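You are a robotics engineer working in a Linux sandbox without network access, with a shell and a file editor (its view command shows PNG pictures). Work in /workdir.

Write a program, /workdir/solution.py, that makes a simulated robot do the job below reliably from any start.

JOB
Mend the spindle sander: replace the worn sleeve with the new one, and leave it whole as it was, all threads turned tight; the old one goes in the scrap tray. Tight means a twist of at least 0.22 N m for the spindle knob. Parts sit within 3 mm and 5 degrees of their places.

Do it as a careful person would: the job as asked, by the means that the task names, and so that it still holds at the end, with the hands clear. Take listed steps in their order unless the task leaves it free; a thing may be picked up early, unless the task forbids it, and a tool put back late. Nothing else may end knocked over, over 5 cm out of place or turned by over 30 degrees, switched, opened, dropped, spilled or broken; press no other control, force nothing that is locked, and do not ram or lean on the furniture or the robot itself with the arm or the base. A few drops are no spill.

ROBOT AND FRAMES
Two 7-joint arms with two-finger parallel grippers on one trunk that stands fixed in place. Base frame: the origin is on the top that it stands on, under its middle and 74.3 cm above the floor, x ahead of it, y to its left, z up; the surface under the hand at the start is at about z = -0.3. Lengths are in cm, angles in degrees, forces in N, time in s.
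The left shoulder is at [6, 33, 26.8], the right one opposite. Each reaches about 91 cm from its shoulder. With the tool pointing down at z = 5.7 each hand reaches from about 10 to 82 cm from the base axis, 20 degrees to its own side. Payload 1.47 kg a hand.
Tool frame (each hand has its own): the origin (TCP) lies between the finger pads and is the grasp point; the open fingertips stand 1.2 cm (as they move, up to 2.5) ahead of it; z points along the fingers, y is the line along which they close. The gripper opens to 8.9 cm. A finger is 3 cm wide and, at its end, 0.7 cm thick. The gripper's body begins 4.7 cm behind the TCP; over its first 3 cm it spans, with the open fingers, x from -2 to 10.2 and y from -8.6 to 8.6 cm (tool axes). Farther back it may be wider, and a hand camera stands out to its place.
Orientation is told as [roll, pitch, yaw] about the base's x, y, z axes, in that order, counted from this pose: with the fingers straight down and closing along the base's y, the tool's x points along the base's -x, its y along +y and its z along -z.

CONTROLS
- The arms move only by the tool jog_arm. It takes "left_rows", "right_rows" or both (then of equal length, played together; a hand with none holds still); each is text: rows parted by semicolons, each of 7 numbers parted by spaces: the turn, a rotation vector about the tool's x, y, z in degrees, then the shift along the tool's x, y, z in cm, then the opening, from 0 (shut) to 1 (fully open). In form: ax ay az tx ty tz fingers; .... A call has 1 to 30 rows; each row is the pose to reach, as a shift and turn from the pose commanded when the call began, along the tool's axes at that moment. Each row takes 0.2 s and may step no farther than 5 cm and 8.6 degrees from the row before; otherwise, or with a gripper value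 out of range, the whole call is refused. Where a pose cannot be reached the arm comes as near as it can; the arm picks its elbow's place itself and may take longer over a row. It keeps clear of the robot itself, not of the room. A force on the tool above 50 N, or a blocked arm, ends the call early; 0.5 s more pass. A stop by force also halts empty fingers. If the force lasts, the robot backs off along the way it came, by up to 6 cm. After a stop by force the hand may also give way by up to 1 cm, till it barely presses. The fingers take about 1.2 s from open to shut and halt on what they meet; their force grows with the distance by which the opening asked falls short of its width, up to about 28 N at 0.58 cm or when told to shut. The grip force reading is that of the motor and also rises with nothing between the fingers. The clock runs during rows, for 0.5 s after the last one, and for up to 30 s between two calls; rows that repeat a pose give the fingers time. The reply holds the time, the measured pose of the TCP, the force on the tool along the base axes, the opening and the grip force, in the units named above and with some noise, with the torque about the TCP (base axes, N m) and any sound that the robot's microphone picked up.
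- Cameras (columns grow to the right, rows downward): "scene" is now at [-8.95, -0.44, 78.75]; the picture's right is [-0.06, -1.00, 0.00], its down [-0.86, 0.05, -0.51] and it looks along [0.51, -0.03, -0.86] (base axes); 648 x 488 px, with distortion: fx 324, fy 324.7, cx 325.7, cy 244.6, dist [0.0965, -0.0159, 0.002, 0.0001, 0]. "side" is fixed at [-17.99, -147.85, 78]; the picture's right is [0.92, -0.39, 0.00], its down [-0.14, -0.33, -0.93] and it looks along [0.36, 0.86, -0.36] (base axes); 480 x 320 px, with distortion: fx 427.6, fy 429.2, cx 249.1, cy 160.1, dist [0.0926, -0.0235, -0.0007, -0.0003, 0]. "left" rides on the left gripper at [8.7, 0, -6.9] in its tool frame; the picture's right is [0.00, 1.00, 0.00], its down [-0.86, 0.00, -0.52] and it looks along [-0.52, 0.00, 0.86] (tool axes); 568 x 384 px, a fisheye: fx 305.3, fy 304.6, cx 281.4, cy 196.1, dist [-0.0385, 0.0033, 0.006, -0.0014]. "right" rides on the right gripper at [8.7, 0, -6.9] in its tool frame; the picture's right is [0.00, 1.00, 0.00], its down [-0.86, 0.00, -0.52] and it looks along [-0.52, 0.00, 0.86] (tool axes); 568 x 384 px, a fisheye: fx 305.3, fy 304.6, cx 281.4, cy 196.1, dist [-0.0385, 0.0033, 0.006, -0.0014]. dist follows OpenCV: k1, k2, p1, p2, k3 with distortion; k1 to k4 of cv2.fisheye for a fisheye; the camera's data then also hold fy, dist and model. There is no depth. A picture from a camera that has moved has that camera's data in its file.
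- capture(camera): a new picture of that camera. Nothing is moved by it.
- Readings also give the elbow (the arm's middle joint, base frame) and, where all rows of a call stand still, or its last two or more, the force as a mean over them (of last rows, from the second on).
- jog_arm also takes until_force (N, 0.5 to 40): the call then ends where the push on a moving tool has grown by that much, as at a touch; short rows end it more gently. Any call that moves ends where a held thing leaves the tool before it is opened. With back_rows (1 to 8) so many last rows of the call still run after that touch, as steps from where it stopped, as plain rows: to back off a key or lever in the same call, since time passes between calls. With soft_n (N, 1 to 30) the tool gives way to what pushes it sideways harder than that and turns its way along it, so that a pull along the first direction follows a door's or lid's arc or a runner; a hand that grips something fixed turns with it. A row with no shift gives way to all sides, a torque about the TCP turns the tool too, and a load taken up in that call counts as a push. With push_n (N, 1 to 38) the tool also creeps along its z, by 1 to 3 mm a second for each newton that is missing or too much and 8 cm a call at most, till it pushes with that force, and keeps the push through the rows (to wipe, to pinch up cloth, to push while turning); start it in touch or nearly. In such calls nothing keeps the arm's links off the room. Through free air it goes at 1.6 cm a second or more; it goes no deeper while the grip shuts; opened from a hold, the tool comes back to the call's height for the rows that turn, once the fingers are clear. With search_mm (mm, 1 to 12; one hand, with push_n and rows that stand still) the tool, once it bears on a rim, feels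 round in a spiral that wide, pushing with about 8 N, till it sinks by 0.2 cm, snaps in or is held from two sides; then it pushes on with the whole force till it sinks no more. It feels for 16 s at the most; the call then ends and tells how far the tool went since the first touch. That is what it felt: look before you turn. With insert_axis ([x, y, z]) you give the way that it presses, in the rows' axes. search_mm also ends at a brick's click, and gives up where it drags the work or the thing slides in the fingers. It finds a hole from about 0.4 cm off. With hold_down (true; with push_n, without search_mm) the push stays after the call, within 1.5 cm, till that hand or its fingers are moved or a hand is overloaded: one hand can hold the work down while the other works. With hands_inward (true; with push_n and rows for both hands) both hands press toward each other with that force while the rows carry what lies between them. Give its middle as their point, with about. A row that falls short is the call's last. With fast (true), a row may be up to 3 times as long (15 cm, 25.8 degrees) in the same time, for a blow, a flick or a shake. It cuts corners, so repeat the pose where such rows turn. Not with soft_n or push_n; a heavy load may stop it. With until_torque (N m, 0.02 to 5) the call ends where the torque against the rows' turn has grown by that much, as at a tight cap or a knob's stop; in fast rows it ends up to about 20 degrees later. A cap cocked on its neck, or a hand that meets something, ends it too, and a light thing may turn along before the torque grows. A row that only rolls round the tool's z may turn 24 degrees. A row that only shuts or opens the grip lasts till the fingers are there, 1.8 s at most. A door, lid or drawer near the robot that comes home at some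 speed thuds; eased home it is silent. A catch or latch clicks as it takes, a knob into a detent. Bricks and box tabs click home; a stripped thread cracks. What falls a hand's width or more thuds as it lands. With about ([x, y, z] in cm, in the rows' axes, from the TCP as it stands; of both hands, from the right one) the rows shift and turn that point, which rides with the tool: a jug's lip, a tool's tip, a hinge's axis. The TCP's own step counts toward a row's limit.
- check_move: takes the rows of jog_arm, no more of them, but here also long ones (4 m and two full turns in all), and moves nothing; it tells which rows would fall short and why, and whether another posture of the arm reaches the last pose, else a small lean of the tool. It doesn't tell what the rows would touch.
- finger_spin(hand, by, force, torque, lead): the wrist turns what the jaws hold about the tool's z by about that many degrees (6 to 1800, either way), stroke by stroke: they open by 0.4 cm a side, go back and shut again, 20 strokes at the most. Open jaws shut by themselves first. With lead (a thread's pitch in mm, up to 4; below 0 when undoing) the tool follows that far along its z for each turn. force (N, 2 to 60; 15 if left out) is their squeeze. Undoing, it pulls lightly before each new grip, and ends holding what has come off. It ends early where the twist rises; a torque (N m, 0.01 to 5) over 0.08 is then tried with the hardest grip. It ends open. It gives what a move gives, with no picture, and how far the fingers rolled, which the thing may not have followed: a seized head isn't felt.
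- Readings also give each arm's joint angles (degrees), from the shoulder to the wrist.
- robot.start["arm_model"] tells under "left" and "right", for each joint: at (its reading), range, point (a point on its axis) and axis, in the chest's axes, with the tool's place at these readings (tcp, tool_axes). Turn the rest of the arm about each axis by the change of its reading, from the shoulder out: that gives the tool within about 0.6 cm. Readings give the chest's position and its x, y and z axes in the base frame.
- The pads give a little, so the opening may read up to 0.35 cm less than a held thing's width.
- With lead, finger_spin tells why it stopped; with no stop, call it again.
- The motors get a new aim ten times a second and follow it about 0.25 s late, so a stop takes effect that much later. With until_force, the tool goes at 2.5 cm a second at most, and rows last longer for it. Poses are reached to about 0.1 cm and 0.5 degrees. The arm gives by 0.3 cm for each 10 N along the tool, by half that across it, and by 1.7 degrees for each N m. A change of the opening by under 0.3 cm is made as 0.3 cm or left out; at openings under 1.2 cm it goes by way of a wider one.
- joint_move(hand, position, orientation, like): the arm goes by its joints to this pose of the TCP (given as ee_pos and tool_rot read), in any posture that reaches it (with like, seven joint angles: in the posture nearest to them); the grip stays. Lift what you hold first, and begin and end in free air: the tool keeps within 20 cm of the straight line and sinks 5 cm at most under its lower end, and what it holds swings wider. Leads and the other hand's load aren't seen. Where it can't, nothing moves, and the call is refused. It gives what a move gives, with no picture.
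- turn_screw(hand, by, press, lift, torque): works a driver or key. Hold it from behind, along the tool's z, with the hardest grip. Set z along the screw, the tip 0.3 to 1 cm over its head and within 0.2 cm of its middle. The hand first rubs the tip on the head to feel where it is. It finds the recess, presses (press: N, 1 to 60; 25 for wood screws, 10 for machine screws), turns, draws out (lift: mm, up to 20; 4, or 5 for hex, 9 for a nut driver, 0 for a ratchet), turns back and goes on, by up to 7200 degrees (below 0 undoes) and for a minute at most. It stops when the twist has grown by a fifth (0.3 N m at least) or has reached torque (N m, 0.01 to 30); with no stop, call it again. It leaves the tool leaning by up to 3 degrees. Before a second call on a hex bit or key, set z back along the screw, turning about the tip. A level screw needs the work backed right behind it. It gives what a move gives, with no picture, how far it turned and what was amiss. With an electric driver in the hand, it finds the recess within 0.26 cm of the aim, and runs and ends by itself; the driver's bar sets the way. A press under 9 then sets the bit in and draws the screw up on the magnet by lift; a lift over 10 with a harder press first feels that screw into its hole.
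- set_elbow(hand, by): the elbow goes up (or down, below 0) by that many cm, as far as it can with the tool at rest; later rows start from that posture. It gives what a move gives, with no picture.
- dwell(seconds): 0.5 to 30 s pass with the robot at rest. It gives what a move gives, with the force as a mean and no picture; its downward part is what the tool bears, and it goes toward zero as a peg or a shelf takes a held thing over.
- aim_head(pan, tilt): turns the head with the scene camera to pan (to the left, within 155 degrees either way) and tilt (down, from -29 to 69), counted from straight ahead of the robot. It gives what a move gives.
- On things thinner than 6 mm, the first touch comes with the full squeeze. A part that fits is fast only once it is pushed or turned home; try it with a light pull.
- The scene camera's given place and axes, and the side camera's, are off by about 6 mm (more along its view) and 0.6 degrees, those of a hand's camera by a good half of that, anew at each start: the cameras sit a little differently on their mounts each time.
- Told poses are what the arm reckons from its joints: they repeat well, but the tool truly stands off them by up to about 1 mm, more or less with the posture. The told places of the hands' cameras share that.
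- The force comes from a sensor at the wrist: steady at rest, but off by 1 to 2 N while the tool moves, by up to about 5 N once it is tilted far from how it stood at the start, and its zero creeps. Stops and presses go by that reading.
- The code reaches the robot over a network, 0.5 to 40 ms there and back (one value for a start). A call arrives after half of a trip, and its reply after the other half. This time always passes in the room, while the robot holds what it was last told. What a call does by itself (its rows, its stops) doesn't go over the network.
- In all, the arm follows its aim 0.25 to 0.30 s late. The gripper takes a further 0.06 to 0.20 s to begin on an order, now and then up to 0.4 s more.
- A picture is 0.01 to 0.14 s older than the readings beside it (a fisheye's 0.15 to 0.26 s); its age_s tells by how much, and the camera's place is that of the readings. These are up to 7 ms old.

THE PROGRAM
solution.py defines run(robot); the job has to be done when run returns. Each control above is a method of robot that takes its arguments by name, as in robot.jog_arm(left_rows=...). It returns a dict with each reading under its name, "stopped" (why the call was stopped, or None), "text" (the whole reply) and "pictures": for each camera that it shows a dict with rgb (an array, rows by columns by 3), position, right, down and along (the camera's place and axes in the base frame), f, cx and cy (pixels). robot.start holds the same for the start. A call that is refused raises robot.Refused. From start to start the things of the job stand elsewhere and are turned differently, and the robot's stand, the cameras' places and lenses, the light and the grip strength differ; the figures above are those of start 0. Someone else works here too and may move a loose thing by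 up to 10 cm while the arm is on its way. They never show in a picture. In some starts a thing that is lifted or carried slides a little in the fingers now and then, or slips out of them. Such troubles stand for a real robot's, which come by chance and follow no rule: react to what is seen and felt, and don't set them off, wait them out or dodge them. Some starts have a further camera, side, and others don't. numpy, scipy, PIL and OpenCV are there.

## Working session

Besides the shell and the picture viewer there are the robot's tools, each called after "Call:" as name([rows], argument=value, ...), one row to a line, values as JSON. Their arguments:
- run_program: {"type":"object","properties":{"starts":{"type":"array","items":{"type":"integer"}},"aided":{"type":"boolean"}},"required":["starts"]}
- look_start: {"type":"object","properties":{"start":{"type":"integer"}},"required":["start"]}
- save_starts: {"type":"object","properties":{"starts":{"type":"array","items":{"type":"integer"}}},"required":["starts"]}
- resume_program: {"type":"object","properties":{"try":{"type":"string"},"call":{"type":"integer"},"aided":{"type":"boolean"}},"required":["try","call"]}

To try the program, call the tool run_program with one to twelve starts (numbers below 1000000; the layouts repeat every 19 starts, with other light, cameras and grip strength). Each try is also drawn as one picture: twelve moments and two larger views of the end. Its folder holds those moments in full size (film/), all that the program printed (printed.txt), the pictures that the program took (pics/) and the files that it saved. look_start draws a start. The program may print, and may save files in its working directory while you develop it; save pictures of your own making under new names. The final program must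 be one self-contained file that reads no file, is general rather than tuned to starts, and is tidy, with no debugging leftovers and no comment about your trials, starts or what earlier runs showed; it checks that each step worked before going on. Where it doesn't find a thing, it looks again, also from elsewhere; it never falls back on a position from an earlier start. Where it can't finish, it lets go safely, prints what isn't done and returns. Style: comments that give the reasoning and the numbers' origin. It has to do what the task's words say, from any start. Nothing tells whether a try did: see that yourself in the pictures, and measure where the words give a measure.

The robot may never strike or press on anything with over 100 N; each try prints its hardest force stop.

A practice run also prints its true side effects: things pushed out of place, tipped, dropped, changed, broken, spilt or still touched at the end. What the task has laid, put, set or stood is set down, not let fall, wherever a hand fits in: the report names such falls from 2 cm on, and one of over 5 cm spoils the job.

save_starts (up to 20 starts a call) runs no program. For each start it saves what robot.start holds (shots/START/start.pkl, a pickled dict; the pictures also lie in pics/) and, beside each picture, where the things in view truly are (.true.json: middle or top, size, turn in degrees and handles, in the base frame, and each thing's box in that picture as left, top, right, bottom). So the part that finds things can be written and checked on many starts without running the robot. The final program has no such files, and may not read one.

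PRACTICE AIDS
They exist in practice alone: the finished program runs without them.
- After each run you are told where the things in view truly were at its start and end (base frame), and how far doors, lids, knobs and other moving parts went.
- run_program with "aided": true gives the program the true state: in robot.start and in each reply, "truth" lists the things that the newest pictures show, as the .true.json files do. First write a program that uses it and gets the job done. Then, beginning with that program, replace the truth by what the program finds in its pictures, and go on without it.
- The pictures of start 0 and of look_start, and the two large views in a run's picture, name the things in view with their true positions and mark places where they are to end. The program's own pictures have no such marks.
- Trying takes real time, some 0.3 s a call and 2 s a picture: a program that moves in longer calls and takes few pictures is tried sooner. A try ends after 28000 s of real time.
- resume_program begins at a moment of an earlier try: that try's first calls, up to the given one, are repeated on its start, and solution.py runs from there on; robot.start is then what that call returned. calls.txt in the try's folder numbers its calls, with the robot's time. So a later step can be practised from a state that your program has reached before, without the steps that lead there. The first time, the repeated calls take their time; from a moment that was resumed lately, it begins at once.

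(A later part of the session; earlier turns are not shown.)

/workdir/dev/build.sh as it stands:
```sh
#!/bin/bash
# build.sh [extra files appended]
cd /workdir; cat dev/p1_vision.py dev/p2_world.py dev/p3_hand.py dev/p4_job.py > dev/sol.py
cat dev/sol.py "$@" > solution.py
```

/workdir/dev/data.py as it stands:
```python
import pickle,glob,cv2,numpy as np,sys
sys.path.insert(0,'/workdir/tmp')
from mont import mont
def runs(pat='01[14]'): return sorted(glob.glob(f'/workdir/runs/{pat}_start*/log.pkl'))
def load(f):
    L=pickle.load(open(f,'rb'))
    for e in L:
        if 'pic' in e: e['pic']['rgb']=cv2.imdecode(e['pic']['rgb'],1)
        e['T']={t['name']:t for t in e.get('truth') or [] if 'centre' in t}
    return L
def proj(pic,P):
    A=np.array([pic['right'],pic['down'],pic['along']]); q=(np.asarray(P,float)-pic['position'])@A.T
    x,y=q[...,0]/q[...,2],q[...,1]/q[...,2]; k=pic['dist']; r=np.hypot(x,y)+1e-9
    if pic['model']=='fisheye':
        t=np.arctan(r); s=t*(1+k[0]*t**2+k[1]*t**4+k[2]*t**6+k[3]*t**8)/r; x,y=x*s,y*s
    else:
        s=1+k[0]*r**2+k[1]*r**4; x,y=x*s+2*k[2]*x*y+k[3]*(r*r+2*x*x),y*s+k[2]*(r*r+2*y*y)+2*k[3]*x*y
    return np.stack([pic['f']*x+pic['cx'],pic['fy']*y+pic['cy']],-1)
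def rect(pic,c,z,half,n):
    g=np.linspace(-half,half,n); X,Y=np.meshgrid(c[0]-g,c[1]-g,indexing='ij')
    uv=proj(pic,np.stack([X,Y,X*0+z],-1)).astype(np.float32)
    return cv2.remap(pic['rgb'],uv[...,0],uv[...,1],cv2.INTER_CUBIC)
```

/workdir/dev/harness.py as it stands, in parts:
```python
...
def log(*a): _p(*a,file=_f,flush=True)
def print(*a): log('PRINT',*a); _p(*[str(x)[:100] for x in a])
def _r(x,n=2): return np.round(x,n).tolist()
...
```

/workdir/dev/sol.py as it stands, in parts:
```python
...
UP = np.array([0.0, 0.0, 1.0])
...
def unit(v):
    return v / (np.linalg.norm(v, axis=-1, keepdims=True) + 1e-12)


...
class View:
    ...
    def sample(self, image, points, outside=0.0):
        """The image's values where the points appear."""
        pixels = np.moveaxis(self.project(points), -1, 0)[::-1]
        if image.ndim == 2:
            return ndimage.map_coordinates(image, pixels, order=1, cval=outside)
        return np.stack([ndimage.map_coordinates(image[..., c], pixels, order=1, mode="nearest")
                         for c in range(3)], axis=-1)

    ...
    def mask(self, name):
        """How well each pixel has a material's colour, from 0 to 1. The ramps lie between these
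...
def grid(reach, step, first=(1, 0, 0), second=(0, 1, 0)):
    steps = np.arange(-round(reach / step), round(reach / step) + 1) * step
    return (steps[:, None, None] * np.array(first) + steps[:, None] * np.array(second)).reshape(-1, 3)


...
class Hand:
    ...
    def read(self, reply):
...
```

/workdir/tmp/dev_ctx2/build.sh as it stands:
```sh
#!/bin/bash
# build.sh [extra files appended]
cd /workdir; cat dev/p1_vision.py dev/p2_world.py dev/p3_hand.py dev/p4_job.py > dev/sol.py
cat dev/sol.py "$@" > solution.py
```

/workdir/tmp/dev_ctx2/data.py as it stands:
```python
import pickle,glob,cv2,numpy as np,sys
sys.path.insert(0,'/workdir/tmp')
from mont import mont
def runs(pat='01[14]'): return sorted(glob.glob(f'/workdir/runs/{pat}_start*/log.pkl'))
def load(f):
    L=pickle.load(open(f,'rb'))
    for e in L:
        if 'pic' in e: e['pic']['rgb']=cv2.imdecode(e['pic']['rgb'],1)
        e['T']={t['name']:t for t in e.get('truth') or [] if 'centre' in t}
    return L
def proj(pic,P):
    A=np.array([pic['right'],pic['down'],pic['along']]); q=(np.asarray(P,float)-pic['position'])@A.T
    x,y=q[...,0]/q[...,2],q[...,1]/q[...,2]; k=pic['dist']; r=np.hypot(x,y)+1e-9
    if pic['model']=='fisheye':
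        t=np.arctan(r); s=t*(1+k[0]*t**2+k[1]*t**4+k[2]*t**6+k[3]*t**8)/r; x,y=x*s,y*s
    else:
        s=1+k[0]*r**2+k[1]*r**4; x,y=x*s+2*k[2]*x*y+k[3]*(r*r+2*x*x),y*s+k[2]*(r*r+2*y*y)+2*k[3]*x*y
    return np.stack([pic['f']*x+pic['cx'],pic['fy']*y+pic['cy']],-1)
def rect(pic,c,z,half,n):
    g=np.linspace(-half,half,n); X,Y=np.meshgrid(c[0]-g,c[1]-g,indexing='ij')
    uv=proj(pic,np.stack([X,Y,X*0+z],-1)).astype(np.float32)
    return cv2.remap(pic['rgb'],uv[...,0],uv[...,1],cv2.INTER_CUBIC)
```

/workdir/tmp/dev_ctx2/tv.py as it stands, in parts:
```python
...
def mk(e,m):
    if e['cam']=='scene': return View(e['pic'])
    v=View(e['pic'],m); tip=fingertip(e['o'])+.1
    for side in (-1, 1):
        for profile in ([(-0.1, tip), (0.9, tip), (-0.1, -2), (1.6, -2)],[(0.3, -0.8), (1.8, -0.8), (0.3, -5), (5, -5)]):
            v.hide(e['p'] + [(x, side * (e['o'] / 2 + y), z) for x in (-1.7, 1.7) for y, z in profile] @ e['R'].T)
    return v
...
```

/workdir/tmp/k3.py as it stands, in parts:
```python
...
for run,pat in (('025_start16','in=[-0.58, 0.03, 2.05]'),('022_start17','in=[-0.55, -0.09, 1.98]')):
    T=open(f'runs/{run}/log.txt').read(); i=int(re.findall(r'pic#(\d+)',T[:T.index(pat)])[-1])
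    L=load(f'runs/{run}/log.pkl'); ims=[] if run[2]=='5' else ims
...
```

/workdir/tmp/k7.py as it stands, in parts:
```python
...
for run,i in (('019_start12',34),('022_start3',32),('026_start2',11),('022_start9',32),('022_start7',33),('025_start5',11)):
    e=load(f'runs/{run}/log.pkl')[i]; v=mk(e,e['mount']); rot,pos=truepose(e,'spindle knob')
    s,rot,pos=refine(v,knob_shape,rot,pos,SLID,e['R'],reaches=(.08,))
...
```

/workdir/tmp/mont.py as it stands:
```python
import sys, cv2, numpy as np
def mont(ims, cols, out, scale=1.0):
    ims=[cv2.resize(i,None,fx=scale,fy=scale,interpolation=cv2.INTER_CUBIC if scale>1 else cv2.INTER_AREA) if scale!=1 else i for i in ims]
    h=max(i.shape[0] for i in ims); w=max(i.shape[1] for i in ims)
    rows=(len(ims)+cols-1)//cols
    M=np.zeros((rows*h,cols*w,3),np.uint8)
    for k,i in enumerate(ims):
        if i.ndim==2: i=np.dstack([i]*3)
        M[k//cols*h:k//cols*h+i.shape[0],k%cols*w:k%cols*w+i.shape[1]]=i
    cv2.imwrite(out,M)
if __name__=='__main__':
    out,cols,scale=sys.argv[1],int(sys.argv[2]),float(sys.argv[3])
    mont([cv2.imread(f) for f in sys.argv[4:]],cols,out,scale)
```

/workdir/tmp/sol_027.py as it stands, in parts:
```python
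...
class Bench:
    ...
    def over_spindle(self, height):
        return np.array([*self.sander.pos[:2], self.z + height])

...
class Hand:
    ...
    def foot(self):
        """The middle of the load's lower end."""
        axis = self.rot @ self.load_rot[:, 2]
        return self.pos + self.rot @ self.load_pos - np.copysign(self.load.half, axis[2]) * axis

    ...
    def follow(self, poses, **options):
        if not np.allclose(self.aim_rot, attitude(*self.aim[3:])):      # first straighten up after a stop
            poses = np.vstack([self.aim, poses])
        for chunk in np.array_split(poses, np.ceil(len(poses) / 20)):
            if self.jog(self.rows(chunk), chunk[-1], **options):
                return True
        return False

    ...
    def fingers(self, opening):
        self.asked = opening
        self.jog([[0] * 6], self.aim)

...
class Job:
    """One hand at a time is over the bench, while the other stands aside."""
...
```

```bash
cd /workdir
cat > dev/x2.py <<'E'
import random
_RNG=random.Random(); _CNT={}; _PLAN={'knob':(.6,2),'washer':(.4,1),'new sleeve':(1,1),'worn sleeve':(1,1)}
_travel=Job.travel
def _tv(s,pose):
    h=s.hand
    if h.load and _RNG.random()<_PLAN[h.load.name][0] and _CNT.get(h.load.name,0)<_PLAN[h.load.name][1]:
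        _CNT[h.load.name]=_CNT.get(h.load.name,0)+1
        def fol(poses,**o):
            del h.follow
            k=max(1,int(len(poses)*_RNG.uniform(.1,1))); h.follow(poses[:k])
            part,asked=h.load,h.asked; log('DROP',part.name,_r(h.foot()-s.bench.over_spindle(0),1)); h.load=None; h.asked=h.opening+0.9
            h.follow(np.vstack([poses[k-1:k+3]])); h.load=part; h.fingers(asked); log('DROP failed'); h.follow(poses[-1:])
        h.follow=fol
    return _travel(s,pose)
Job.travel=_tv
E
cat > tmp/ev.sh <<'E'
#!/bin/bash
# events of a run
for f in /workdir/runs/$1_start${2:-*}/log.txt; do echo "== $f"; awk '/^DROP/{f=1} /^(set_down|slip_on)/{if(f) print; f=0} /PRINT|Traceback|Error/{print;next} f && /^DROP|  sight|  choose|  grip|  locate .*True/' $f | sed 's/match=//; s/truetilt/tt/; s/, /,/g; s/PRINT //' | cut -c1-140 | uniq | head -${3:-40}; done
E
chmod +x tmp/ev.sh; dev/build.sh dev/harness.py dev/x2.py
```

```text
(no output)
```

Call:
run_program(starts=[0,3,6,9], aided=true)

```text
start 0: the program ran to its end; ended at 677 s after 432 calls; force stops 0; side effects: sleeve worn was dropped, not set down; picture: runs/028_start0/film.png
truly, at the start (base frame, cm): new sleeve middle [37.9, 17.8, 3.5], turned 21.0 degrees; drum washer middle [34.0, 0.5, 12.3], turned -91.0 degrees; spindle knob middle [34.0, 0.4, 14.0], turned -91.0 degrees; worn sleeve middle [34.0, 0.5, 8.1], turned -91.0 degrees; scrap tray top [33.7, -21.5, 0.1], turned -91.0 degrees; leaflet middle [56.5, -19.7, 13.0], turned -85.0 degrees; scrap tray middle [33.7, -21.5, 1.7], turned -91.0 degrees
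truly, at the end (base frame, cm): rubber drum middle [34.0, 0.5, 8.1], turned -91.0 degrees; new sleeve middle [37.9, 17.8, 3.5], turned 21.0 degrees; drum washer middle [48.9, 19.1, 0.1], turned -30.0 degrees; spindle knob middle [49.5, 4.0, 1.1], turned -162.0 degrees; worn sleeve middle [35.8, -13.4, 5.1], turned -143.0 degrees; scrap tray top [33.7, -21.5, 0.1], turned -91.0 degrees; pale diagonal middle [31.8, 42.1, 1.6], turned -91.0 degrees; pale diagonal middle [36.3, 42.1, 1.6], turned -91.0 degrees; pale diagonal middle [40.8, 42.0, 1.6], turned -91.0 degrees; diagonal holder middle [38.6, 42.0, 0.5], turned -91.0 degrees; pale diagonal middle [45.3, 42.0, 1.6], turned -91.0 degrees; short trivet strip middle [31.6, 88.1, 1.6], turned -91.0 degrees; short trivet strip middle [27.1, 88.1, 1.6], turned -91.0 degrees; short trivet strip middle [36.1, 88.0, 1.6], turned -91.0 degrees; short strip holder middle [31.6, 88.1, 0.5], turned -91.0 degrees; leaflet middle [65.6, 58.1, 13.0], turned -91.0 degrees
Trouble: the knob is no longer in the fingers
Trouble: the worn sleeve is no longer in the fingers
Trouble: the fingers met something on their way to the worn sleeve
Trouble: the fingers met something on their way to the worn sleeve
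Trouble: the worn sleeve is no longer where it was seen
Trouble: the worn sleeve is no longer where it was seen
Trouble: the worn sleeve is no longer where it was seen
Not done: put the worn sleeve in the scrap tray; put on the new sleeve; put back the washer; screw t

start 3: the program ran to its end; ended at 1389 s after 818 calls; force stops 0; side effects: none; picture: runs/028_start3/film.png
truly, at the start (base frame, cm): new sleeve middle [25.7, 20.0, 3.2], turned -161.0 degrees; drum washer middle [26.3, 0.5, 12.1], turned -86.0 degrees; spindle knob middle [26.3, 0.4, 13.8], turned -86.0 degrees; worn sleeve middle [26.3, 0.5, 7.8], turned -86.0 degrees; scrap tray top [27.7, -21.4, -0.2], turned -86.0 degrees; leaflet middle [48.4, -23.6, 12.7], turned -86.0 degrees; scrap tray middle [27.7, -21.4, 1.4], turned -86.0 degrees; pale diagonal middle [34.2, 42.7, 1.3], turned -86.0 degrees; pale diagonal middle [29.7, 42.4, 1.3], turned -86.0 degrees
truly, at the end (base frame, cm): new sleeve middle [26.3, 0.5, 7.8], turned 169.0 degrees; drum washer middle [26.3, 0.6, 12.1], turned -71.0 degrees; spindle knob middle [45.0, 23.8, 0.7], turned -84.0 degrees; worn sleeve middle [27.8, -21.6, 3.6], turned -86.0 degrees; scrap tray top [27.7, -21.4, -0.2], turned -86.0 degrees; pale diagonal middle [34.2, 42.7, 1.3], turned -86.0 degrees; pale diagonal middle [29.7, 42.4, 1.3], turned -86.0 degrees; diagonal holder middle [27.5, 42.2, 0.2], turned -86.0 degrees; pale diagonal middle [25.2, 42.1, 1.3], turned -86.0 degrees; pale diagonal middle [20.8, 41.8, 1.3], turned -86.0 degrees; leaflet middle [53.7, 60.5, 12.7], turned -86.0 degrees
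Trouble: the knob is no longer in the fingers
Trouble: the washer is no longer in the fingers
Trouble: the worn sleeve is no longer in the fingers
Trouble: the new sleeve is no longer in the fingers
Trouble: the knob is no longer in the fingers
Trouble: the knob can't be stood up
Trouble: the knob can't be stood up
Trouble: the knob can't be stood up
Trouble: the left hand didn't get where it was sent. stopped in row 1 (left hand): the arm was block
Trouble: the knob can't be stood up
Not done: screw the knob tight.

start 6: the program ran to its end; ended at 538 s after 340 calls; force stops 3, the hardest at 72 N; side effects: sleeve worn was dropped, not set down; picture: runs/028_start6/film.png
truly, at the start (base frame, cm): new sleeve middle [43.1, 21.3, 3.3], turned -65.0 degrees; drum washer middle [28.0, 9.8, 12.1], turned -89.0 degrees; spindle knob middle [28.0, 9.6, 13.8], turned -89.0 degrees; worn sleeve middle [28.0, 9.8, 7.9], turned -89.0 degrees; scrap tray top [28.4, -12.2, -0.1], turned -89.0 degrees; leaflet middle [54.3, -16.4, 12.7], turned -84.0 degrees; scrap tray middle [28.4, -12.2, 1.5], turned -89.0 degrees
truly, at the end (base frame, cm): rubber drum middle [28.0, 9.8, 7.8], turned -89.0 degrees; new sleeve middle [43.1, 21.3, 3.3], turned -65.0 degrees; drum washer middle [32.0, 39.1, -0.1], turned -35.0 degrees; spindle knob middle [32.2, 28.2, 0.7], turned 22.0 degrees; worn sleeve middle [25.0, 6.8, 6.2], turned -128.0 degrees; scrap tray top [28.4, -12.2, -0.1], turned -89.0 degrees; leaflet middle [54.3, -16.4, 12.7], turned -84.0 degrees; pale diagonal middle [29.0, 51.3, 1.4], turned -89.0 degrees; pale diagonal middle [33.5, 51.4, 1.4], turned -89.0 degrees; pale diagonal middle [24.5, 51.2, 1.4], turned -89.0 degrees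; pale diagonal middle [37.8, 51.5, 1.4], turned -89.0 degrees; diagonal holder middle [31.2, 51.4, 0.3], turned -89.0 degrees; leaflet middle [57.8, 68.3, 12.7], turned -89.0 degrees
Trouble: the worn sleeve is no longer in the fingers
Trouble: the fingers met something on their way to the worn sleeve
Trouble: the fingers met something on their way to the worn sleeve
Trouble: the right hand didn't get where it was sent. stopped in row 8 (right hand): the force on th
Trouble: the right hand didn't get where it was sent. stopped in row 8 (right hand): the force on th
Trouble: the right hand didn't get where it was sent. stopped in row 8 (right hand): the force on th
Not done: put the worn sleeve in the scrap tray; put on the new sleeve; put back the washer; screw t

start 9: the program ran to its end; ended at 412 s after 273 calls; force stops 0; side effects: none; picture: runs/028_start9/film.png
truly, at the start (base frame, cm): new sleeve middle [27.1, 20.2, 3.4], turned -10.0 degrees; drum washer middle [26.7, 4.7, 12.2], turned -97.0 degrees; spindle knob middle [26.7, 4.6, 13.9], turned -97.0 degrees; worn sleeve middle [26.7, 4.7, 8.0], turned -97.0 degrees; scrap tray top [24.1, -17.1, 0.0], turned -97.0 degrees; leaflet middle [47.5, -16.4, 12.8], turned -103.0 degrees; scrap tray middle [24.1, -17.1, 1.6], turned -97.0 degrees
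truly, at the end (base frame, cm): rubber drum middle [26.7, 4.7, 7.9], turned -97.0 degrees; new sleeve middle [27.1, 20.2, 3.4], turned -10.0 degrees; drum washer middle [31.8, 10.2, 4.6], turned -101.0 degrees; spindle knob middle [44.6, 37.5, 1.2], turned -146.0 degrees; worn sleeve middle [26.7, 4.7, 8.0], turned -97.0 degrees; scrap tray top [24.1, -17.1, 0.0], turned -97.0 degrees; scrap tray middle [24.1, -17.1, 1.6], turned -97.0 degrees
Trouble: the knob is no longer in the fingers
Trouble: the washer is no longer in the fingers
Trouble: row 15 steps farther than a row can; nothing moved
Trouble: row 14 steps farther than a row can; nothing moved
Trouble: row 3 steps farther than a row can; nothing moved
Trouble: the left hand didn't get where it was sent. 
Trouble: the left hand didn't get where it was sent. 
Not done: take off the washer; put the worn sleeve in the scrap tray; put on the new sleeve; put bac
```

```bash
cd /workdir && tmp/ev.sh 028 9 22; tmp/ev.sh 028 6 16; tmp/ev.sh 028 0 18; cat tmp/pics.py
```

```text
== /workdir/runs/028_start9/log.txt
DROP knob [8.6,10.9,14.8]
Trouble: the knob is no longer in the fingers
  sight knob False ([0.51,0.26,0.23],16) pos=[37.47,21.39,17.28] tilt=0.1 err=[-7.13,-16.11,16.08] tt=90
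  sight knob True ([0.81,0.73,0.72],32) pos=[-3.04,37.54,1.23] tilt=90.0 err=[-47.64,0.04,0.03] tt=90
  sight knob True ([0.61,0.48,0.34],28) pos=[10.08,38.58,1.23] tilt=90.0 err=[-34.52,1.08,0.03] tt=90
  sight knob False ([0.18,0.16,0.15],12) pos=[10.08,38.58,1.23] tilt=90.0 err=[-34.52,1.08,0.03] tt=90
  sight knob False ([0.46,0.4,0.31],32) pos=[10.08,38.58,1.23] tilt=90.0 err=[-34.52,1.08,0.03] tt=90
  sight knob False ([0.5,0.46,0.42],36) pos=[10.08,38.58,1.23] tilt=90.0 err=[-34.52,1.08,0.03] tt=90
  sight knob True ([0.66,0.62,0.56],32) pos=[-12.89,11.36,0.82] tilt=180.0 err=[-57.49,-26.14,-0.38] tt=90
  sight knob True ([0.63,0.52,0.35],16) pos=[-12.96,11.68,0.82] tilt=180.0 err=[-57.56,-25.82,-0.38] tt=90
  locate washer seated=True sup=([],0) z=12.20 yaw=0
  choose left [26.7,4.8,14.1,180.0,0.0]
  grip washer sup=([],0) in=[-0.12,0.02,1.87]
  choose left [38.1,22.0,1.9,180.0,0.0]
DROP washer [5.0,4.9,14.8]
Trouble: the washer is no longer in the fingers
  sight washer False ([0.35,0.12,0.11],8) pos=[35.59,15.54,16.73] tilt=0.0 err=[3.79,5.34,12.13] tt=0
  sight washer True ([0.58,0.52,0.52],22) pos=[-1.55,-36.75,1.92] tilt=90.0 err=[-33.35,-46.95,-2.68] tt=0
  sight washer False ([0.4,0.32,0.28],6) pos=[-1.55,-36.75,1.92] tilt=90.0 err=[-33.35,-46.95,-2.68] tt=0
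Trouble: row 15 steps farther than a row can; nothing moved
  sight washer False ([0.31,0.31,0.29],6) pos=[-1.55,-36.75,1.92] tilt=90.0 err=[-33.35,-46.95,-2.68] tt=0
  sight washer True ([0.59,0.57,0.57],24) pos=[10.75,30.43,1.94] tilt=90.0 err=[-21.05,20.23,-2.66] tt=0
== /workdir/runs/028_start6/log.txt
DROP worn sleeve [1.5,-7.6,14.9]
Trouble: the worn sleeve is no longer in the fingers
  sight scrap tray True ([0.46],1) pos=[28.45,-12.08,-0.52] tilt=0.0 err=[0.05,0.12,-2.02] tt=0
  sight worn sleeve False ([0.14,0.06],2) pos=[29.72,-5.1,21.5] tilt=0.0 err=[4.72,-11.9,15.3] tt=90
  sight worn sleeve True ([0.33,0.22,0.2],16) pos=[28.66,10.16,7.87] tilt=0.0 err=[3.66,3.36,1.67] tt=90
  sight worn sleeve True ([0.39,0.08,0.05],6) pos=[24.96,6.83,6.09] tilt=90.0 err=[-0.04,0.03,-0.11] tt=90
  sight worn sleeve False ([0.29,0.02],2) pos=[24.96,6.83,6.09] tilt=90.0 err=[-0.04,0.03,-0.11] tt=90
  sight worn sleeve False ([0.16,0.11,0.08],20) pos=[24.96,6.83,6.09] tilt=90.0 err=[-0.04,0.03,-0.11] tt=90
  sight worn sleeve False ([0.18,0.13,0.11],16) pos=[24.96,6.83,6.09] tilt=90.0 err=[-0.04,0.03,-0.11] tt=90
  sight worn sleeve False ([0.23,0.2,0.2],22) pos=[24.96,6.83,6.09] tilt=90.0 err=[-0.04,0.03,-0.11] tt=90
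  sight worn sleeve False ([0.28,0.28,0.13],20) pos=[24.96,6.83,6.09] tilt=90.0 err=[-0.04,0.03,-0.11] tt=90
  sight worn sleeve False ([0.2,0.1,0.09],20) pos=[24.96,6.83,6.09] tilt=90.0 err=[-0.04,0.03,-0.11] tt=90
  sight worn sleeve False ([0.3,0.29,0.26],20) pos=[24.96,6.83,6.09] tilt=90.0 err=[-0.04,0.03,-0.11] tt=90
  sight worn sleeve True ([0.5,0.2,0.12],12) pos=[35.71,51.11,1.52] tilt=90.0 err=[10.71,44.31,-4.68] tt=90
  sight worn sleeve True ([0.32,0.26,0.25],12) pos=[25.87,51.61,1.51] tilt=90.0 err=[0.87,44.81,-4.69] tt=90
  sight worn sleeve True ([0.54,0.05,0.04],7) pos=[35.71,52.08,1.51] tilt=90.0 err=[10.71,45.28,-4.69] tt=90
== /workdir/runs/028_start0/log.txt
DROP knob [3.4,2.6,21.4]
Trouble: the knob is no longer in the fingers
  sight knob True ([0.77,0.37,0.26],20) pos=[49.52,4.12,1.16] tilt=56.0 err=[0.02,0.12,0.06] tt=57
  sight knob True ([0.85,0.54,0.43],32) pos=[49.55,4.05,1.16] tilt=56.0 err=[0.05,0.05,0.06] tt=57
  locate washer seated=True sup=([],0) z=12.20 yaw=0
  choose left [34.0,0.5,14.2,90.0,0.0]
  grip washer sup=([],0) in=[0.06,-0.03,1.88]
  choose left [48.9,19.0,2.0,150.0,0.0]
set_down 
DROP worn sleeve [1.7,-10.5,14.8]
Trouble: the worn sleeve is no longer in the fingers
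  sight scrap tray True ([0.45],1) pos=[33.75,-21.71,-0.33] tilt=0.0 err=[0.05,-0.21,-2.03] tt=0
  sight worn sleeve False ([0.19,0.15,0.05],6) pos=[35.01,-17.29,21.47] tilt=0.0 err=[-0.79,-3.89,16.37] tt=60
  sight worn sleeve True ([0.34,0.28,0.24],18) pos=[34.32,-0.1,8.07] tilt=0.0 err=[-1.48,13.3,2.97] tt=60
  sight worn sleeve False ([0.22,0.21,0.11],10) pos=[34.32,-0.1,8.07] tilt=0.0 err=[-1.48,13.3,2.97] tt=60
  sight worn sleeve False ([0.19,0.19,0.19],20) pos=[34.32,-0.1,8.07] tilt=0.0 err=[-1.48,13.3,2.97] tt=60
  sight worn sleeve False ([0.13,0.12,0.12],16) pos=[34.32,-0.1,8.07] tilt=0.0 err=[-1.48,13.3,2.97] tt=60
  sight worn sleeve True ([0.32,0.2,0.18],18) pos=[36.58,38.91,1.71] tilt=90.0 err=[0.78,52.31,-3.39] tt=60
import sys; sys.path.insert(0,'dev')
from data import *
L=load(f'runs/{sys.argv[1]}/log.pkl'); idx=[int(a) for a in sys.argv[2:]]
mont([L[i]['pic']['rgb'][...,::-1] for i in idx],min(3,len(idx)),'tmp/m.png',0.9)
```

```bash
cd /workdir && awk '/^DROP/{f=1} f' runs/028_start3/log.txt | grep -E "^DROP|PRINT|  sight|  choose|  grip" | sed 's/match=//; s/truetilt/tt/; s/, /,/g; s/PRINT //' | cut -c1-130 | head -62
```

```text
DROP knob [11.7,17.5,14.8]
Trouble: the knob is no longer in the fingers
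  sight knob True ([0.91,0.52,0.25],10) pos=[41.73,7.57,0.66] tilt=180.0 err=[-0.17,-0.03,-0.04] tt=180
  sight knob True ([0.95,0.36,0.33],19) pos=[41.7,7.61,0.66] tilt=180.0 err=[-0.2,0.01,-0.04] tt=180
  choose left [26.3,0.5,13.9,90.0,0.0]
  grip washer sup=([],0) in=[-0.06,-0.02,1.85]
  choose left [38.0,17.9,1.7,105.0,0.0]
DROP washer [11.0,15.4,14.8]
Trouble: the washer is no longer in the fingers
  sight washer True ([0.94],1) pos=[37.07,15.91,-0.14] tilt=0.0 err=[-0.13,0.01,-0.04] tt=0
  sight scrap tray True ([0.48],1) pos=[27.75,-21.59,-0.57] tilt=0.0 err=[0.05,-0.19,-1.97] tt=0
  choose right [26.3,0.5,11.0,240.0,0.0]
  grip worn sleeve sup=([],0) in=[-0.01,-0.05,3.13]
  choose right [27.7,-21.6,6.8,225.0,0.0]
DROP worn sleeve [0.0,-0.0,16.8]
Trouble: the worn sleeve is no longer in the fingers
  sight scrap tray True ([0.71],1) pos=[27.74,-21.56,-0.57] tilt=0.0 err=[0.04,-0.16,-1.97] tt=0
  sight worn sleeve True ([0.44,0.11,0.09],6) pos=[26.38,0.46,7.82] tilt=0.0 err=[0.08,-0.04,0.02] tt=0
  sight worn sleeve True ([0.49,0.1,0.03],6) pos=[26.32,0.58,7.83] tilt=0.0 err=[0.02,0.08,0.03] tt=0
  choose right [26.3,0.6,11.0,255.2,0.0]
  grip worn sleeve sup=([0.95],1) in=[0.01,-0.02,3.19]
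  choose right [27.7,-21.6,6.8,255.2,0.0]
  sight worn sleeve True ([0.48,0.12,0.03],8) pos=[27.78,-21.63,3.62] tilt=0.0 err=[-0.02,-0.03,0.02] tt=0
  sight new sleeve True ([0.68],1) pos=[25.67,19.97,3.21] tilt=0.0 err=[-0.03,-0.03,0.01] tt=0
  choose left [25.7,20.0,6.4,150.1,0.0]
  grip new sleeve sup=([0.96],1) in=[-0.04,0.07,3.18]
  choose left [26.3,0.6,20.2,150.1,0.0]
DROP new sleeve [-0.6,19.4,14.8]
Trouble: the new sleeve is no longer in the fingers
  sight new sleeve True ([0.57],1) pos=[25.58,20.01,3.21] tilt=0.0 err=[-0.02,0.01,0.01] tt=0
  sight new sleeve True ([0.68],1) pos=[25.63,19.99,3.21] tilt=0.0 err=[0.03,-0.01,0.01] tt=0
  choose left [25.6,20.0,6.4,150.0,0.0]
  grip new sleeve sup=([0.97],1) in=[-0.07,0.0,3.2]
  choose left [26.3,0.5,20.2,120.0,0.0]
  sight washer True ([0.85],1) pos=[37.11,15.89,-0.14] tilt=0.0 err=[-0.09,-0.01,-0.04] tt=0
  choose left [37.1,15.9,1.7,150.0,0.0]
  grip washer sup=([0.91],1) in=[-0.05,0.03,1.87]
  choose left [26.3,0.5,15.5,150.0,0.0]
  sight knob True ([0.96,0.36,0.28],13) pos=[41.74,7.57,0.66] tilt=180.0 err=[-0.16,-0.03,-0.04] tt=180
  choose left [41.6,8.5,2.0,95.0,58.0]
  grip knob sup=([0.93],1) in=[-0.67,-0.06,1.48]
  choose left [30.9,19.9,2.0,95.0,57.9]
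DROP knob [15.5,7.1,8.0]
Trouble: the knob is no longer in the fingers
  sight knob False ([0.17,0.15,0.13],12) pos=[41.67,8.42,13.44] tilt=180.0 err=[-14.33,-12.88,12.64] tt=57
  sight knob True ([0.81,0.81,0.74],36) pos=[46.91,-9.74,0.65] tilt=180.0 err=[-9.09,-31.04,-0.15] tt=57
  sight knob False ([0.44,0.31,0.26],32) pos=[46.91,-9.74,0.65] tilt=180.0 err=[-9.09,-31.04,-0.15] tt=57
  sight knob False ([0.43,0.38,0.36],36) pos=[46.91,-9.74,0.65] tilt=180.0 err=[-9.09,-31.04,-0.15] tt=57
  sight knob False ([0.45,0.41,0.37],40) pos=[46.91,-9.74,0.65] tilt=180.0 err=[-9.09,-31.04,-0.15] tt=57
  sight knob True ([0.7,0.58,0.54],36) pos=[55.8,21.25,0.86] tilt=56.0 err=[-0.2,-0.05,0.06] tt=57
  sight knob True ([0.72,0.27,0.14],4) pos=[55.85,21.25,0.86] tilt=56.0 err=[-0.15,-0.05,0.06] tt=57
  choose left [54.7,20.6,2.0,209.5,58.0]
  grip knob sup=([0.95],1) in=[-0.26,0.04,1.73]
  choose left [43.5,6.3,2.7,209.5,-32.0]
  sight knob True ([0.94,0.29,0.22],16) pos=[42.48,5.94,0.66] tilt=180.0 err=[0.08,0.04,-0.04] tt=180
  choose left [42.4,6.9,2.0,84.1,58.0]
  grip knob sup=([0.94],1) in=[-0.67,-0.08,1.53]
  choose left [43.0,6.9,2.0,84.1,58.0]
  sight knob True ([0.94,0.35,0.23],13) pos=[43.04,6.09,0.66] tilt=180.0 err=[0.14,-0.01,-0.04] tt=180
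  choose left [43.0,7.0,2.0,84.0,58.0]
  grip knob sup=([0.94],1) in=[-0.69,-0.16,1.45]
  choose left [42.9,6.9,2.0,84.0,58.0]
```

```bash
cd /workdir && cat > tmp/after.py <<'E'
# pictures following given log patterns: after.py run:pattern:k ...
import sys,re; sys.path.insert(0,'dev')
from data import *
ims=[]
for a in sys.argv[1:]:
    run,pat,k=a.split(':'); T=open(f'runs/{run}/log.txt').read(); i=int(re.findall(r'pic#(\d+)',T[T.index(pat):])[int(k)])
    L=pickle.load(open(f'runs/{run}/log.pkl','rb')); ims.append(cv2.resize(cv2.imdecode(L[i]['pic']['rgb'],1)[...,::-1],(568,384))); print(run,i,end='; ')
mont(ims,min(3,len(ims)),'tmp/m.png',0.85)
E
python3 tmp/after.py "028_start9:DROP washer:0" "028_start9:DROP knob:0" "028_start9:DROP knob:1" "028_start6:DROP worn:1" "028_start6:DROP worn:3" "028_start0:DROP worn:1"
```

```text
028_start9 24; 028_start9 16; 028_start9 17; 028_start6 19; 028_start6 21; 028_start0 20; 
```

View /workdir/tmp/m.png

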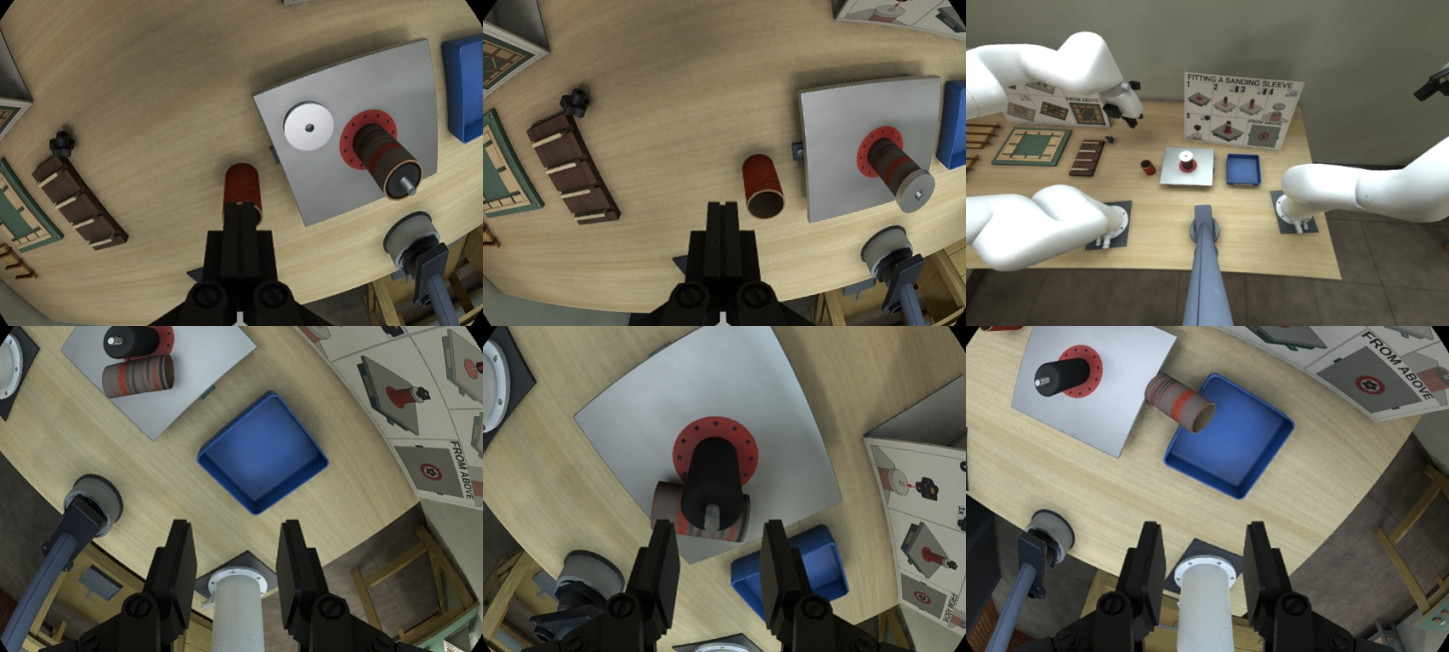

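```bash
cd /workdir && cat > tmp/c1.py <<'E'
import sys; sys.path.insert(0,'dev')
from tv import *
def tones(v,P): return ' '.join(str(np.round(np.percentile(v.sample(x,P),[10,50,90]),2)) for x in (v.red,v.yellow,v.light))
for run,idx in (('028_start6',(19,20,22,23)),('028_start0',(20,21,22,23))):
    L=load(f'runs/{run}/log.pkl')
    for i in idx:
        e=L[i]
        if 'worn sleeve' not in e['T']: continue
        v=mk(e,e['mount']); c=np.array(e['T']['worn sleeve']['centre']); P=c+grid(1.2,.1,v.axes[:,0],v.axes[:,1])
        print(run,i,e['cam'],tones(v,P),v.sample(v.mask('worn'),P).mean().round(2))
    e=L[idx[0]]; v=mk(e,e['mount']); print(' plate',tones(v,e['sander'][1]+[5,-6,4.6]+grid(2,.2)),'\n drum',tones(v,e['sander'][1]+[0,0,9]+grid(.8,.2)))
for f in runs('022'):
    L=load(f); e=[e for e in L if e['cam']=='right' and 'worn sleeve' in e['T'] and e['T']['worn sleeve']['centre'][2]<5][-1]
    v=mk(e,e['mount']); c=np.array(e['T']['worn sleeve']['centre']); d=unit((v.eye-c)*[1,1,0]); P=c+2*d+grid(1,.1,np.cross(d,UP),3*UP); print('stand',tones(v,P))
E
python3 tmp/c1.py; grep -B6 -m1 "force on the tool passed" runs/028_start6/log.txt | cut -c1-200;  grep -B3 -m1 "arm was block" runs/028_start3/log.txt | cut -c1-200; grep -B3 "didn't get where" runs/028_start9/log.txt | cut -c1-170
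```

```text
028_start6 19 right [-0.01  0.    0.07] [-0.19 -0.18 -0.17] [-0.62 -0.45 -0.35] 0.13
028_start6 20 scene [0.03 0.21 0.35] [-0.17 -0.13 -0.09] [-0.61 -0.45 -0.38] 0.11
028_start6 22 right [-0.1  -0.01  0.56] [-0.25 -0.2  -0.04] [-1.11 -0.88 -0.6 ] 0.49
028_start6 23 right [0.   0.02 0.18] [-0.19 -0.17 -0.14] [-0.57 -0.43 -0.36] 0.09
 plate [-0.1  -0.1  -0.09] [-0.24 -0.24 -0.24] [0.26 0.29 0.32] 
 drum [-0.11 -0.1  -0.09] [-0.25 -0.24 -0.21] [-1.42 -1.05 -0.95]
028_start0 20 right [0.02 0.34 0.69] [-0.17 -0.09  0.03] [-0.77 -0.56 -0.43] 0.18
028_start0 21 scene [0.04 0.07 0.37] [-0.17 -0.16 -0.09] [-0.71 -0.52 -0.41] 0.25
028_start0 22 right [-0.01  0.02  0.18] [-0.18 -0.17 -0.13] [-0.78 -0.61 -0.56] 0.48
028_start0 23 right [0.04 0.1  0.61] [-0.17 -0.1   0.02] [-1.19 -0.52 -0.43] 0.27
 plate [-0.09 -0.09 -0.08] [-0.23 -0.23 -0.23] [0.17 0.21 0.25] 
 drum [-0.11 -0.09 -0.09] [-0.24 -0.22 -0.2 ] [-1.62 -1.45 -1.  ]
stand [-0.01  0.05  0.47] [-0.3  -0.25 -0.12] [-1.41 -1.17 -1.  ]
stand [-0.06  0.01  0.45] [-0.37 -0.26 -0.1 ] [-1.5  -1.21 -0.99]
stand [-0.03  0.03  0.41] [-0.31 -0.25 -0.13] [-1.45 -1.23 -1.04]
stand [-0.01  0.05  0.32] [-0.31 -0.22 -0.16] [-1.38 -1.22 -1.04]
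stand [-0.02  0.04  0.44] [-0.31 -0.25 -0.12] [-1.52 -1.22 -1.04]
stand [-0.03  0.02  0.4 ] [-0.29 -0.25 -0.13] [-1.42 -1.2  -1.  ]
stand [-0.    0.05  0.46] [-0.27 -0.24 -0.12] [-1.43 -1.16 -0.98]
stand [-0.02  0.04  0.44] [-0.29 -0.25 -0.13] [-1.45 -1.25 -1.05]
pick worn sleeve
    296 jog l  t=469.3 p=[30.5, 62.05, 36.1] r=[-0.3, -0.1, -129.9] f=[0.2, 0.1, 0.1] mz=0.0 o=5.63 g=0.1 q3,7=-153,-9  
    297 set l {'hand': 'left', 'by': 30} t=470.2 p=[30.51, 62.02, 36.1] r=[-0.3, -0.1, -129.9] f=[0.1, 0.0, 0.2] mz=0.0 o=5.63 g=0.1 q3,7=-153,-9  
    298 set l {'hand': 'left', 'by': 30} t=471.1 p=[30.51, 62.02, 36.1] r=[-0.3, -0.1, -129.9] f=[0.1, 0.1, 0.1] mz=0.01 o=5.63 g=0.1 q3,7=-153,-9  
  choose right [31.0, 48.9, 2.1, 270.8, 58.0]
    300 jog r  t=475.1 p=[57.8, -43.77, 31.1] r=[0.3, 18.0, 174.0] f=[-0.3, -0.5, 0.4] mz=0.05 o=5.63 g=0.1 q3,7=-9,-7  
    301 jog r  t=477.1 p=[64.31, -30.94, 31.22] r=[-1.8, 29.2, -172.7] f=[-0.8, -0.1, 0.1] mz=0.03 o=5.63 g=0.1 q3,7=-3,-12 stopped in row 8 (right hand): the force on the tool passed its limit at 50 
    687 jog l {'until_force': 4} t=1158.8 p=[36.87, 25.93, 9.3] r=[0.3, 58.1, 84.3] f=[-0.3, -0.8, 0.2] mz=0.08 o=5.12 g=0.0 q3,7=18,24  
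    688 jog l {'until_force': 4} t=1162.4 p=[36.93, 26.07, 2.28] r=[-0.2, 57.8, 83.8] f=[-0.5, -1.4, 0.1] mz=0.09 o=5.12 g=0.0 q3,7=15,18  ['the left forearm leant on something, up to 42 N', 'hardest 
    690 pic#86 left
    691 jog l  t=1164.5 p=[36.94, 26.08, 2.24] r=[-0.3, 57.7, 83.7] f=[-0.6, -1.1, 0.1] mz=0.1 o=5.12 g=0.0 q3,7=15,18 stopped in row 1 (left hand): the arm was blocked (forearm on something outside);
    253 pic#38 scene
  sight washer True match=([0.73, 0.58, 0.56], 24) pos=[4.21, -4.0, 0.02] tilt=0.0 err=[-27.59, -14.2, -4.58] truetilt=0
    255 jog l  t=397.3 p=[2.17, 3.85, 18.71] r=[-0.1, -0.1, 82.4] f=[0.4, -0.1, -0.1] mz=0.01 o=0.0 g=21.4 q3,7=36,-22  
PRINT Trouble: the left hand didn't get where it was sent. 
--
    269 check left left hand would fall short: row 4, 5, 6, 7 (row 4: the arm would meet the robot's body; short by 2.6 cm and 30.0 degrees; another posture of the arm re
    270 check left left hand would fall short: row 3, 4, 5, 6, 7 (row 3: the arm would meet the robot's body; short by 1.4 cm and 11.0 degrees; another posture of the arm
    272 jog l  t=410.3 p=[6.43, 2.69, 19.38] r=[0.2, 0.5, 29.8] f=[0.0, 0.0, -0.6] mz=0.01 o=0.0 g=20.7 q3,7=26,-76  
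PRINT Trouble: the left hand didn't get where it was sent. 
```

```bash
cd /workdir && cat > tmp/c2.py <<'E'
import pickle,glob,numpy as np
s=pickle.load(open(sorted(glob.glob('shots/*/start.pkl'))[0],'rb')); m=s['arm_model']['left']
R=np.array(m['tool_axes']).T
for i in range(7): print(i+1,m['at'][i],m['range'][i],np.round(m['point'][i],1),np.round(m['axis'][i],2),'tool:',np.round((np.array(m['point'][i])-m['tcp'])@R,1),np.round(np.array(m['axis'][i])@R,2))
E
python3 tmp/c2.py; grep -h "leant on" runs/0[12]*/log.txt | cut -c1-330 | head; sed -n 688,689p runs/028_start3/calls.txt | cut -c1-200; grep -c . runs/028_start3/log.txt; grep -n "q3,7=-1[0-9][0-9]" runs/028_start6/log.txt | head -2 | cut -c1-200;  grep -B6 -m1 "q3,7=-1[0-9][0-9]" runs/028_start6/log.txt | cut -c1-170
```

```text
1 49.05 [-175.0, 175.0] [ 6. 33.  0.] [ 0.  0. -1.] tool: [30.4 18.7 13.4] [-0.  0.  1.]
2 -22.41 [-116.0, 118.0] [ 6. 33.  0.] [0.76 0.66 0.  ] tool: [30.4 18.7 13.4] [-0.76  0.66 -0.  ]
3 -13.13 [-175.0, 175.0] [-1.3 41.4 27.1] [ 0.25 -0.29 -0.92] tool: [ 37.7  27.1 -13.7] [-0.25 -0.29  0.92]
4 109.74 [-3.0, 181.0] [ 2.7 38.6 29. ] [ 0.6   0.8  -0.09] tool: [ 33.7  24.3 -15.7] [-0.6   0.8   0.09]
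5 -4.95 [-175.0, 175.0] [30.3 18.9 38. ] [-0.8   0.6  -0.04] tool: [  6.1   4.5 -24.7] [0.8  0.6  0.04]
6 92.13 [-95.0, 178.0] [30.3 18.9 38. ] [ 0.6  0.8 -0. ] tool: [  6.1   4.5 -24.7] [-0.6  0.8 -0. ]
7 -143.3 [-175.0, 175.0] [36.4 14.4 28.3] [0. 0. 1.] tool: [ -0.   0. -15.] [-0. -0. -1.]
    247 jog r {'until_force': 4} t=412.2 p=[46.09, 39.11, 3.92] r=[0.0, 58.0, -93.7] f=[0.8, 1.1, 0.7] mz=0.03 o=5.65 g=0.1 q3,7=46,-72 stopped in row 13 (right hand): the arm was blocked; the commanded pose is now the measured one ['the right forearm leant on something, up to 17 N', 'stops so far: 1']
    688 jog l {'until_force': 4} t=1162.4 p=[36.93, 26.07, 2.28] r=[-0.2, 57.8, 83.8] f=[-0.5, -1.4, 0.1] mz=0.09 o=5.12 g=0.0 q3,7=15,18  ['the left forearm leant on something, up to 42 N', 'hardest press of base, trunk or arm so far: 42 N']
    691 jog l  t=1164.5 p=[36.94, 26.08, 2.24] r=[-0.3, 57.7, 83.7] f=[-0.6, -1.1, 0.1] mz=0.1 o=5.12 g=0.0 q3,7=15,18 stopped in row 1 (left hand): the arm was blocked (forearm on something outside); the commanded pose is now th ['the left forearm leant on something, up to 56 N', 'hardest press of base, trunk or arm so far: 56 
688 1162.4 s jog_arm
689 1163.5 s dwell
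917
241:    240 jog l  t=375.2 p=[35.65, 55.24, 16.58] r=[-0.2, 57.9, 89.7] f=[-0.1, 0.1, 0.4] mz=0.03 o=5.63 g=0.1 q3,7=-113,-127  
242:    241 set l {'hand': 'left', 'by': 30} t=376.8 p=[35.7, 55.27, 16.59] r=[-0.3, 57.9, 89.6] f=[-0.3, 0.0, 0.5] mz=0.04 o=5.63 g=0.1 q3,7=-163,-150  
    235 set l {'hand': 'left', 'by': 30} t=366.5 p=[30.46, 62.09, 36.02] r=[-0.1, -0.2, -130.3] f=[-0.1, -0.1, 0.2] mz=0.01 o=6.11 g=0.1 q3,7=-13,4  
  choose right False
    236 jog r  t=368.1 p=[30.39, -62.15, 36.01] r=[-0.2, 0.2, 20.0] f=[-0.3, -0.4, 0.2] mz=0.01 o=3.84 g=0.0 q3,7=-18,116  
    237 set r {'hand': 'right', 'by': 30} t=369.0 p=[30.4, -62.15, 36.0] r=[-0.2, 0.2, 20.0] f=[-0.2, -0.3, 0.1] mz=0.0 o=3.84 g=0.0 q3,7=-18,116  
  choose left [35.6, 55.2, 2.1, 89.6, 58.0]
    239 jog l  t=372.2 p=[33.13, 58.98, 16.66] r=[-0.2, 27.6, 163.0] f=[0.2, 0.2, 0.2] mz=-0.02 o=5.63 g=0.1 q3,7=-47,-78  
    240 jog l  t=375.2 p=[35.65, 55.24, 16.58] r=[-0.2, 57.9, 89.7] f=[-0.1, 0.1, 0.4] mz=0.03 o=5.63 g=0.1 q3,7=-113,-127  
```

```bash
cd /workdir && ls runs/028_start3/film; python3 - <<'E'
import sys; sys.path.insert(0,'dev')
from data import *
F=sorted(glob.glob('runs/028_start3/film/*'))
mont([cv2.imread(f) for f in (F[0],F[9],F[10])],3,'tmp/m.png',0.75)
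E
```

```text
00_0s.png
01_47s.png
02_86s.png
03_142s.png
04_227s.png
05_318s.png
06_487s.png
07_639s.png
08_794s.png
09_980s.png
10_1145s.png
11_1389s.png
```

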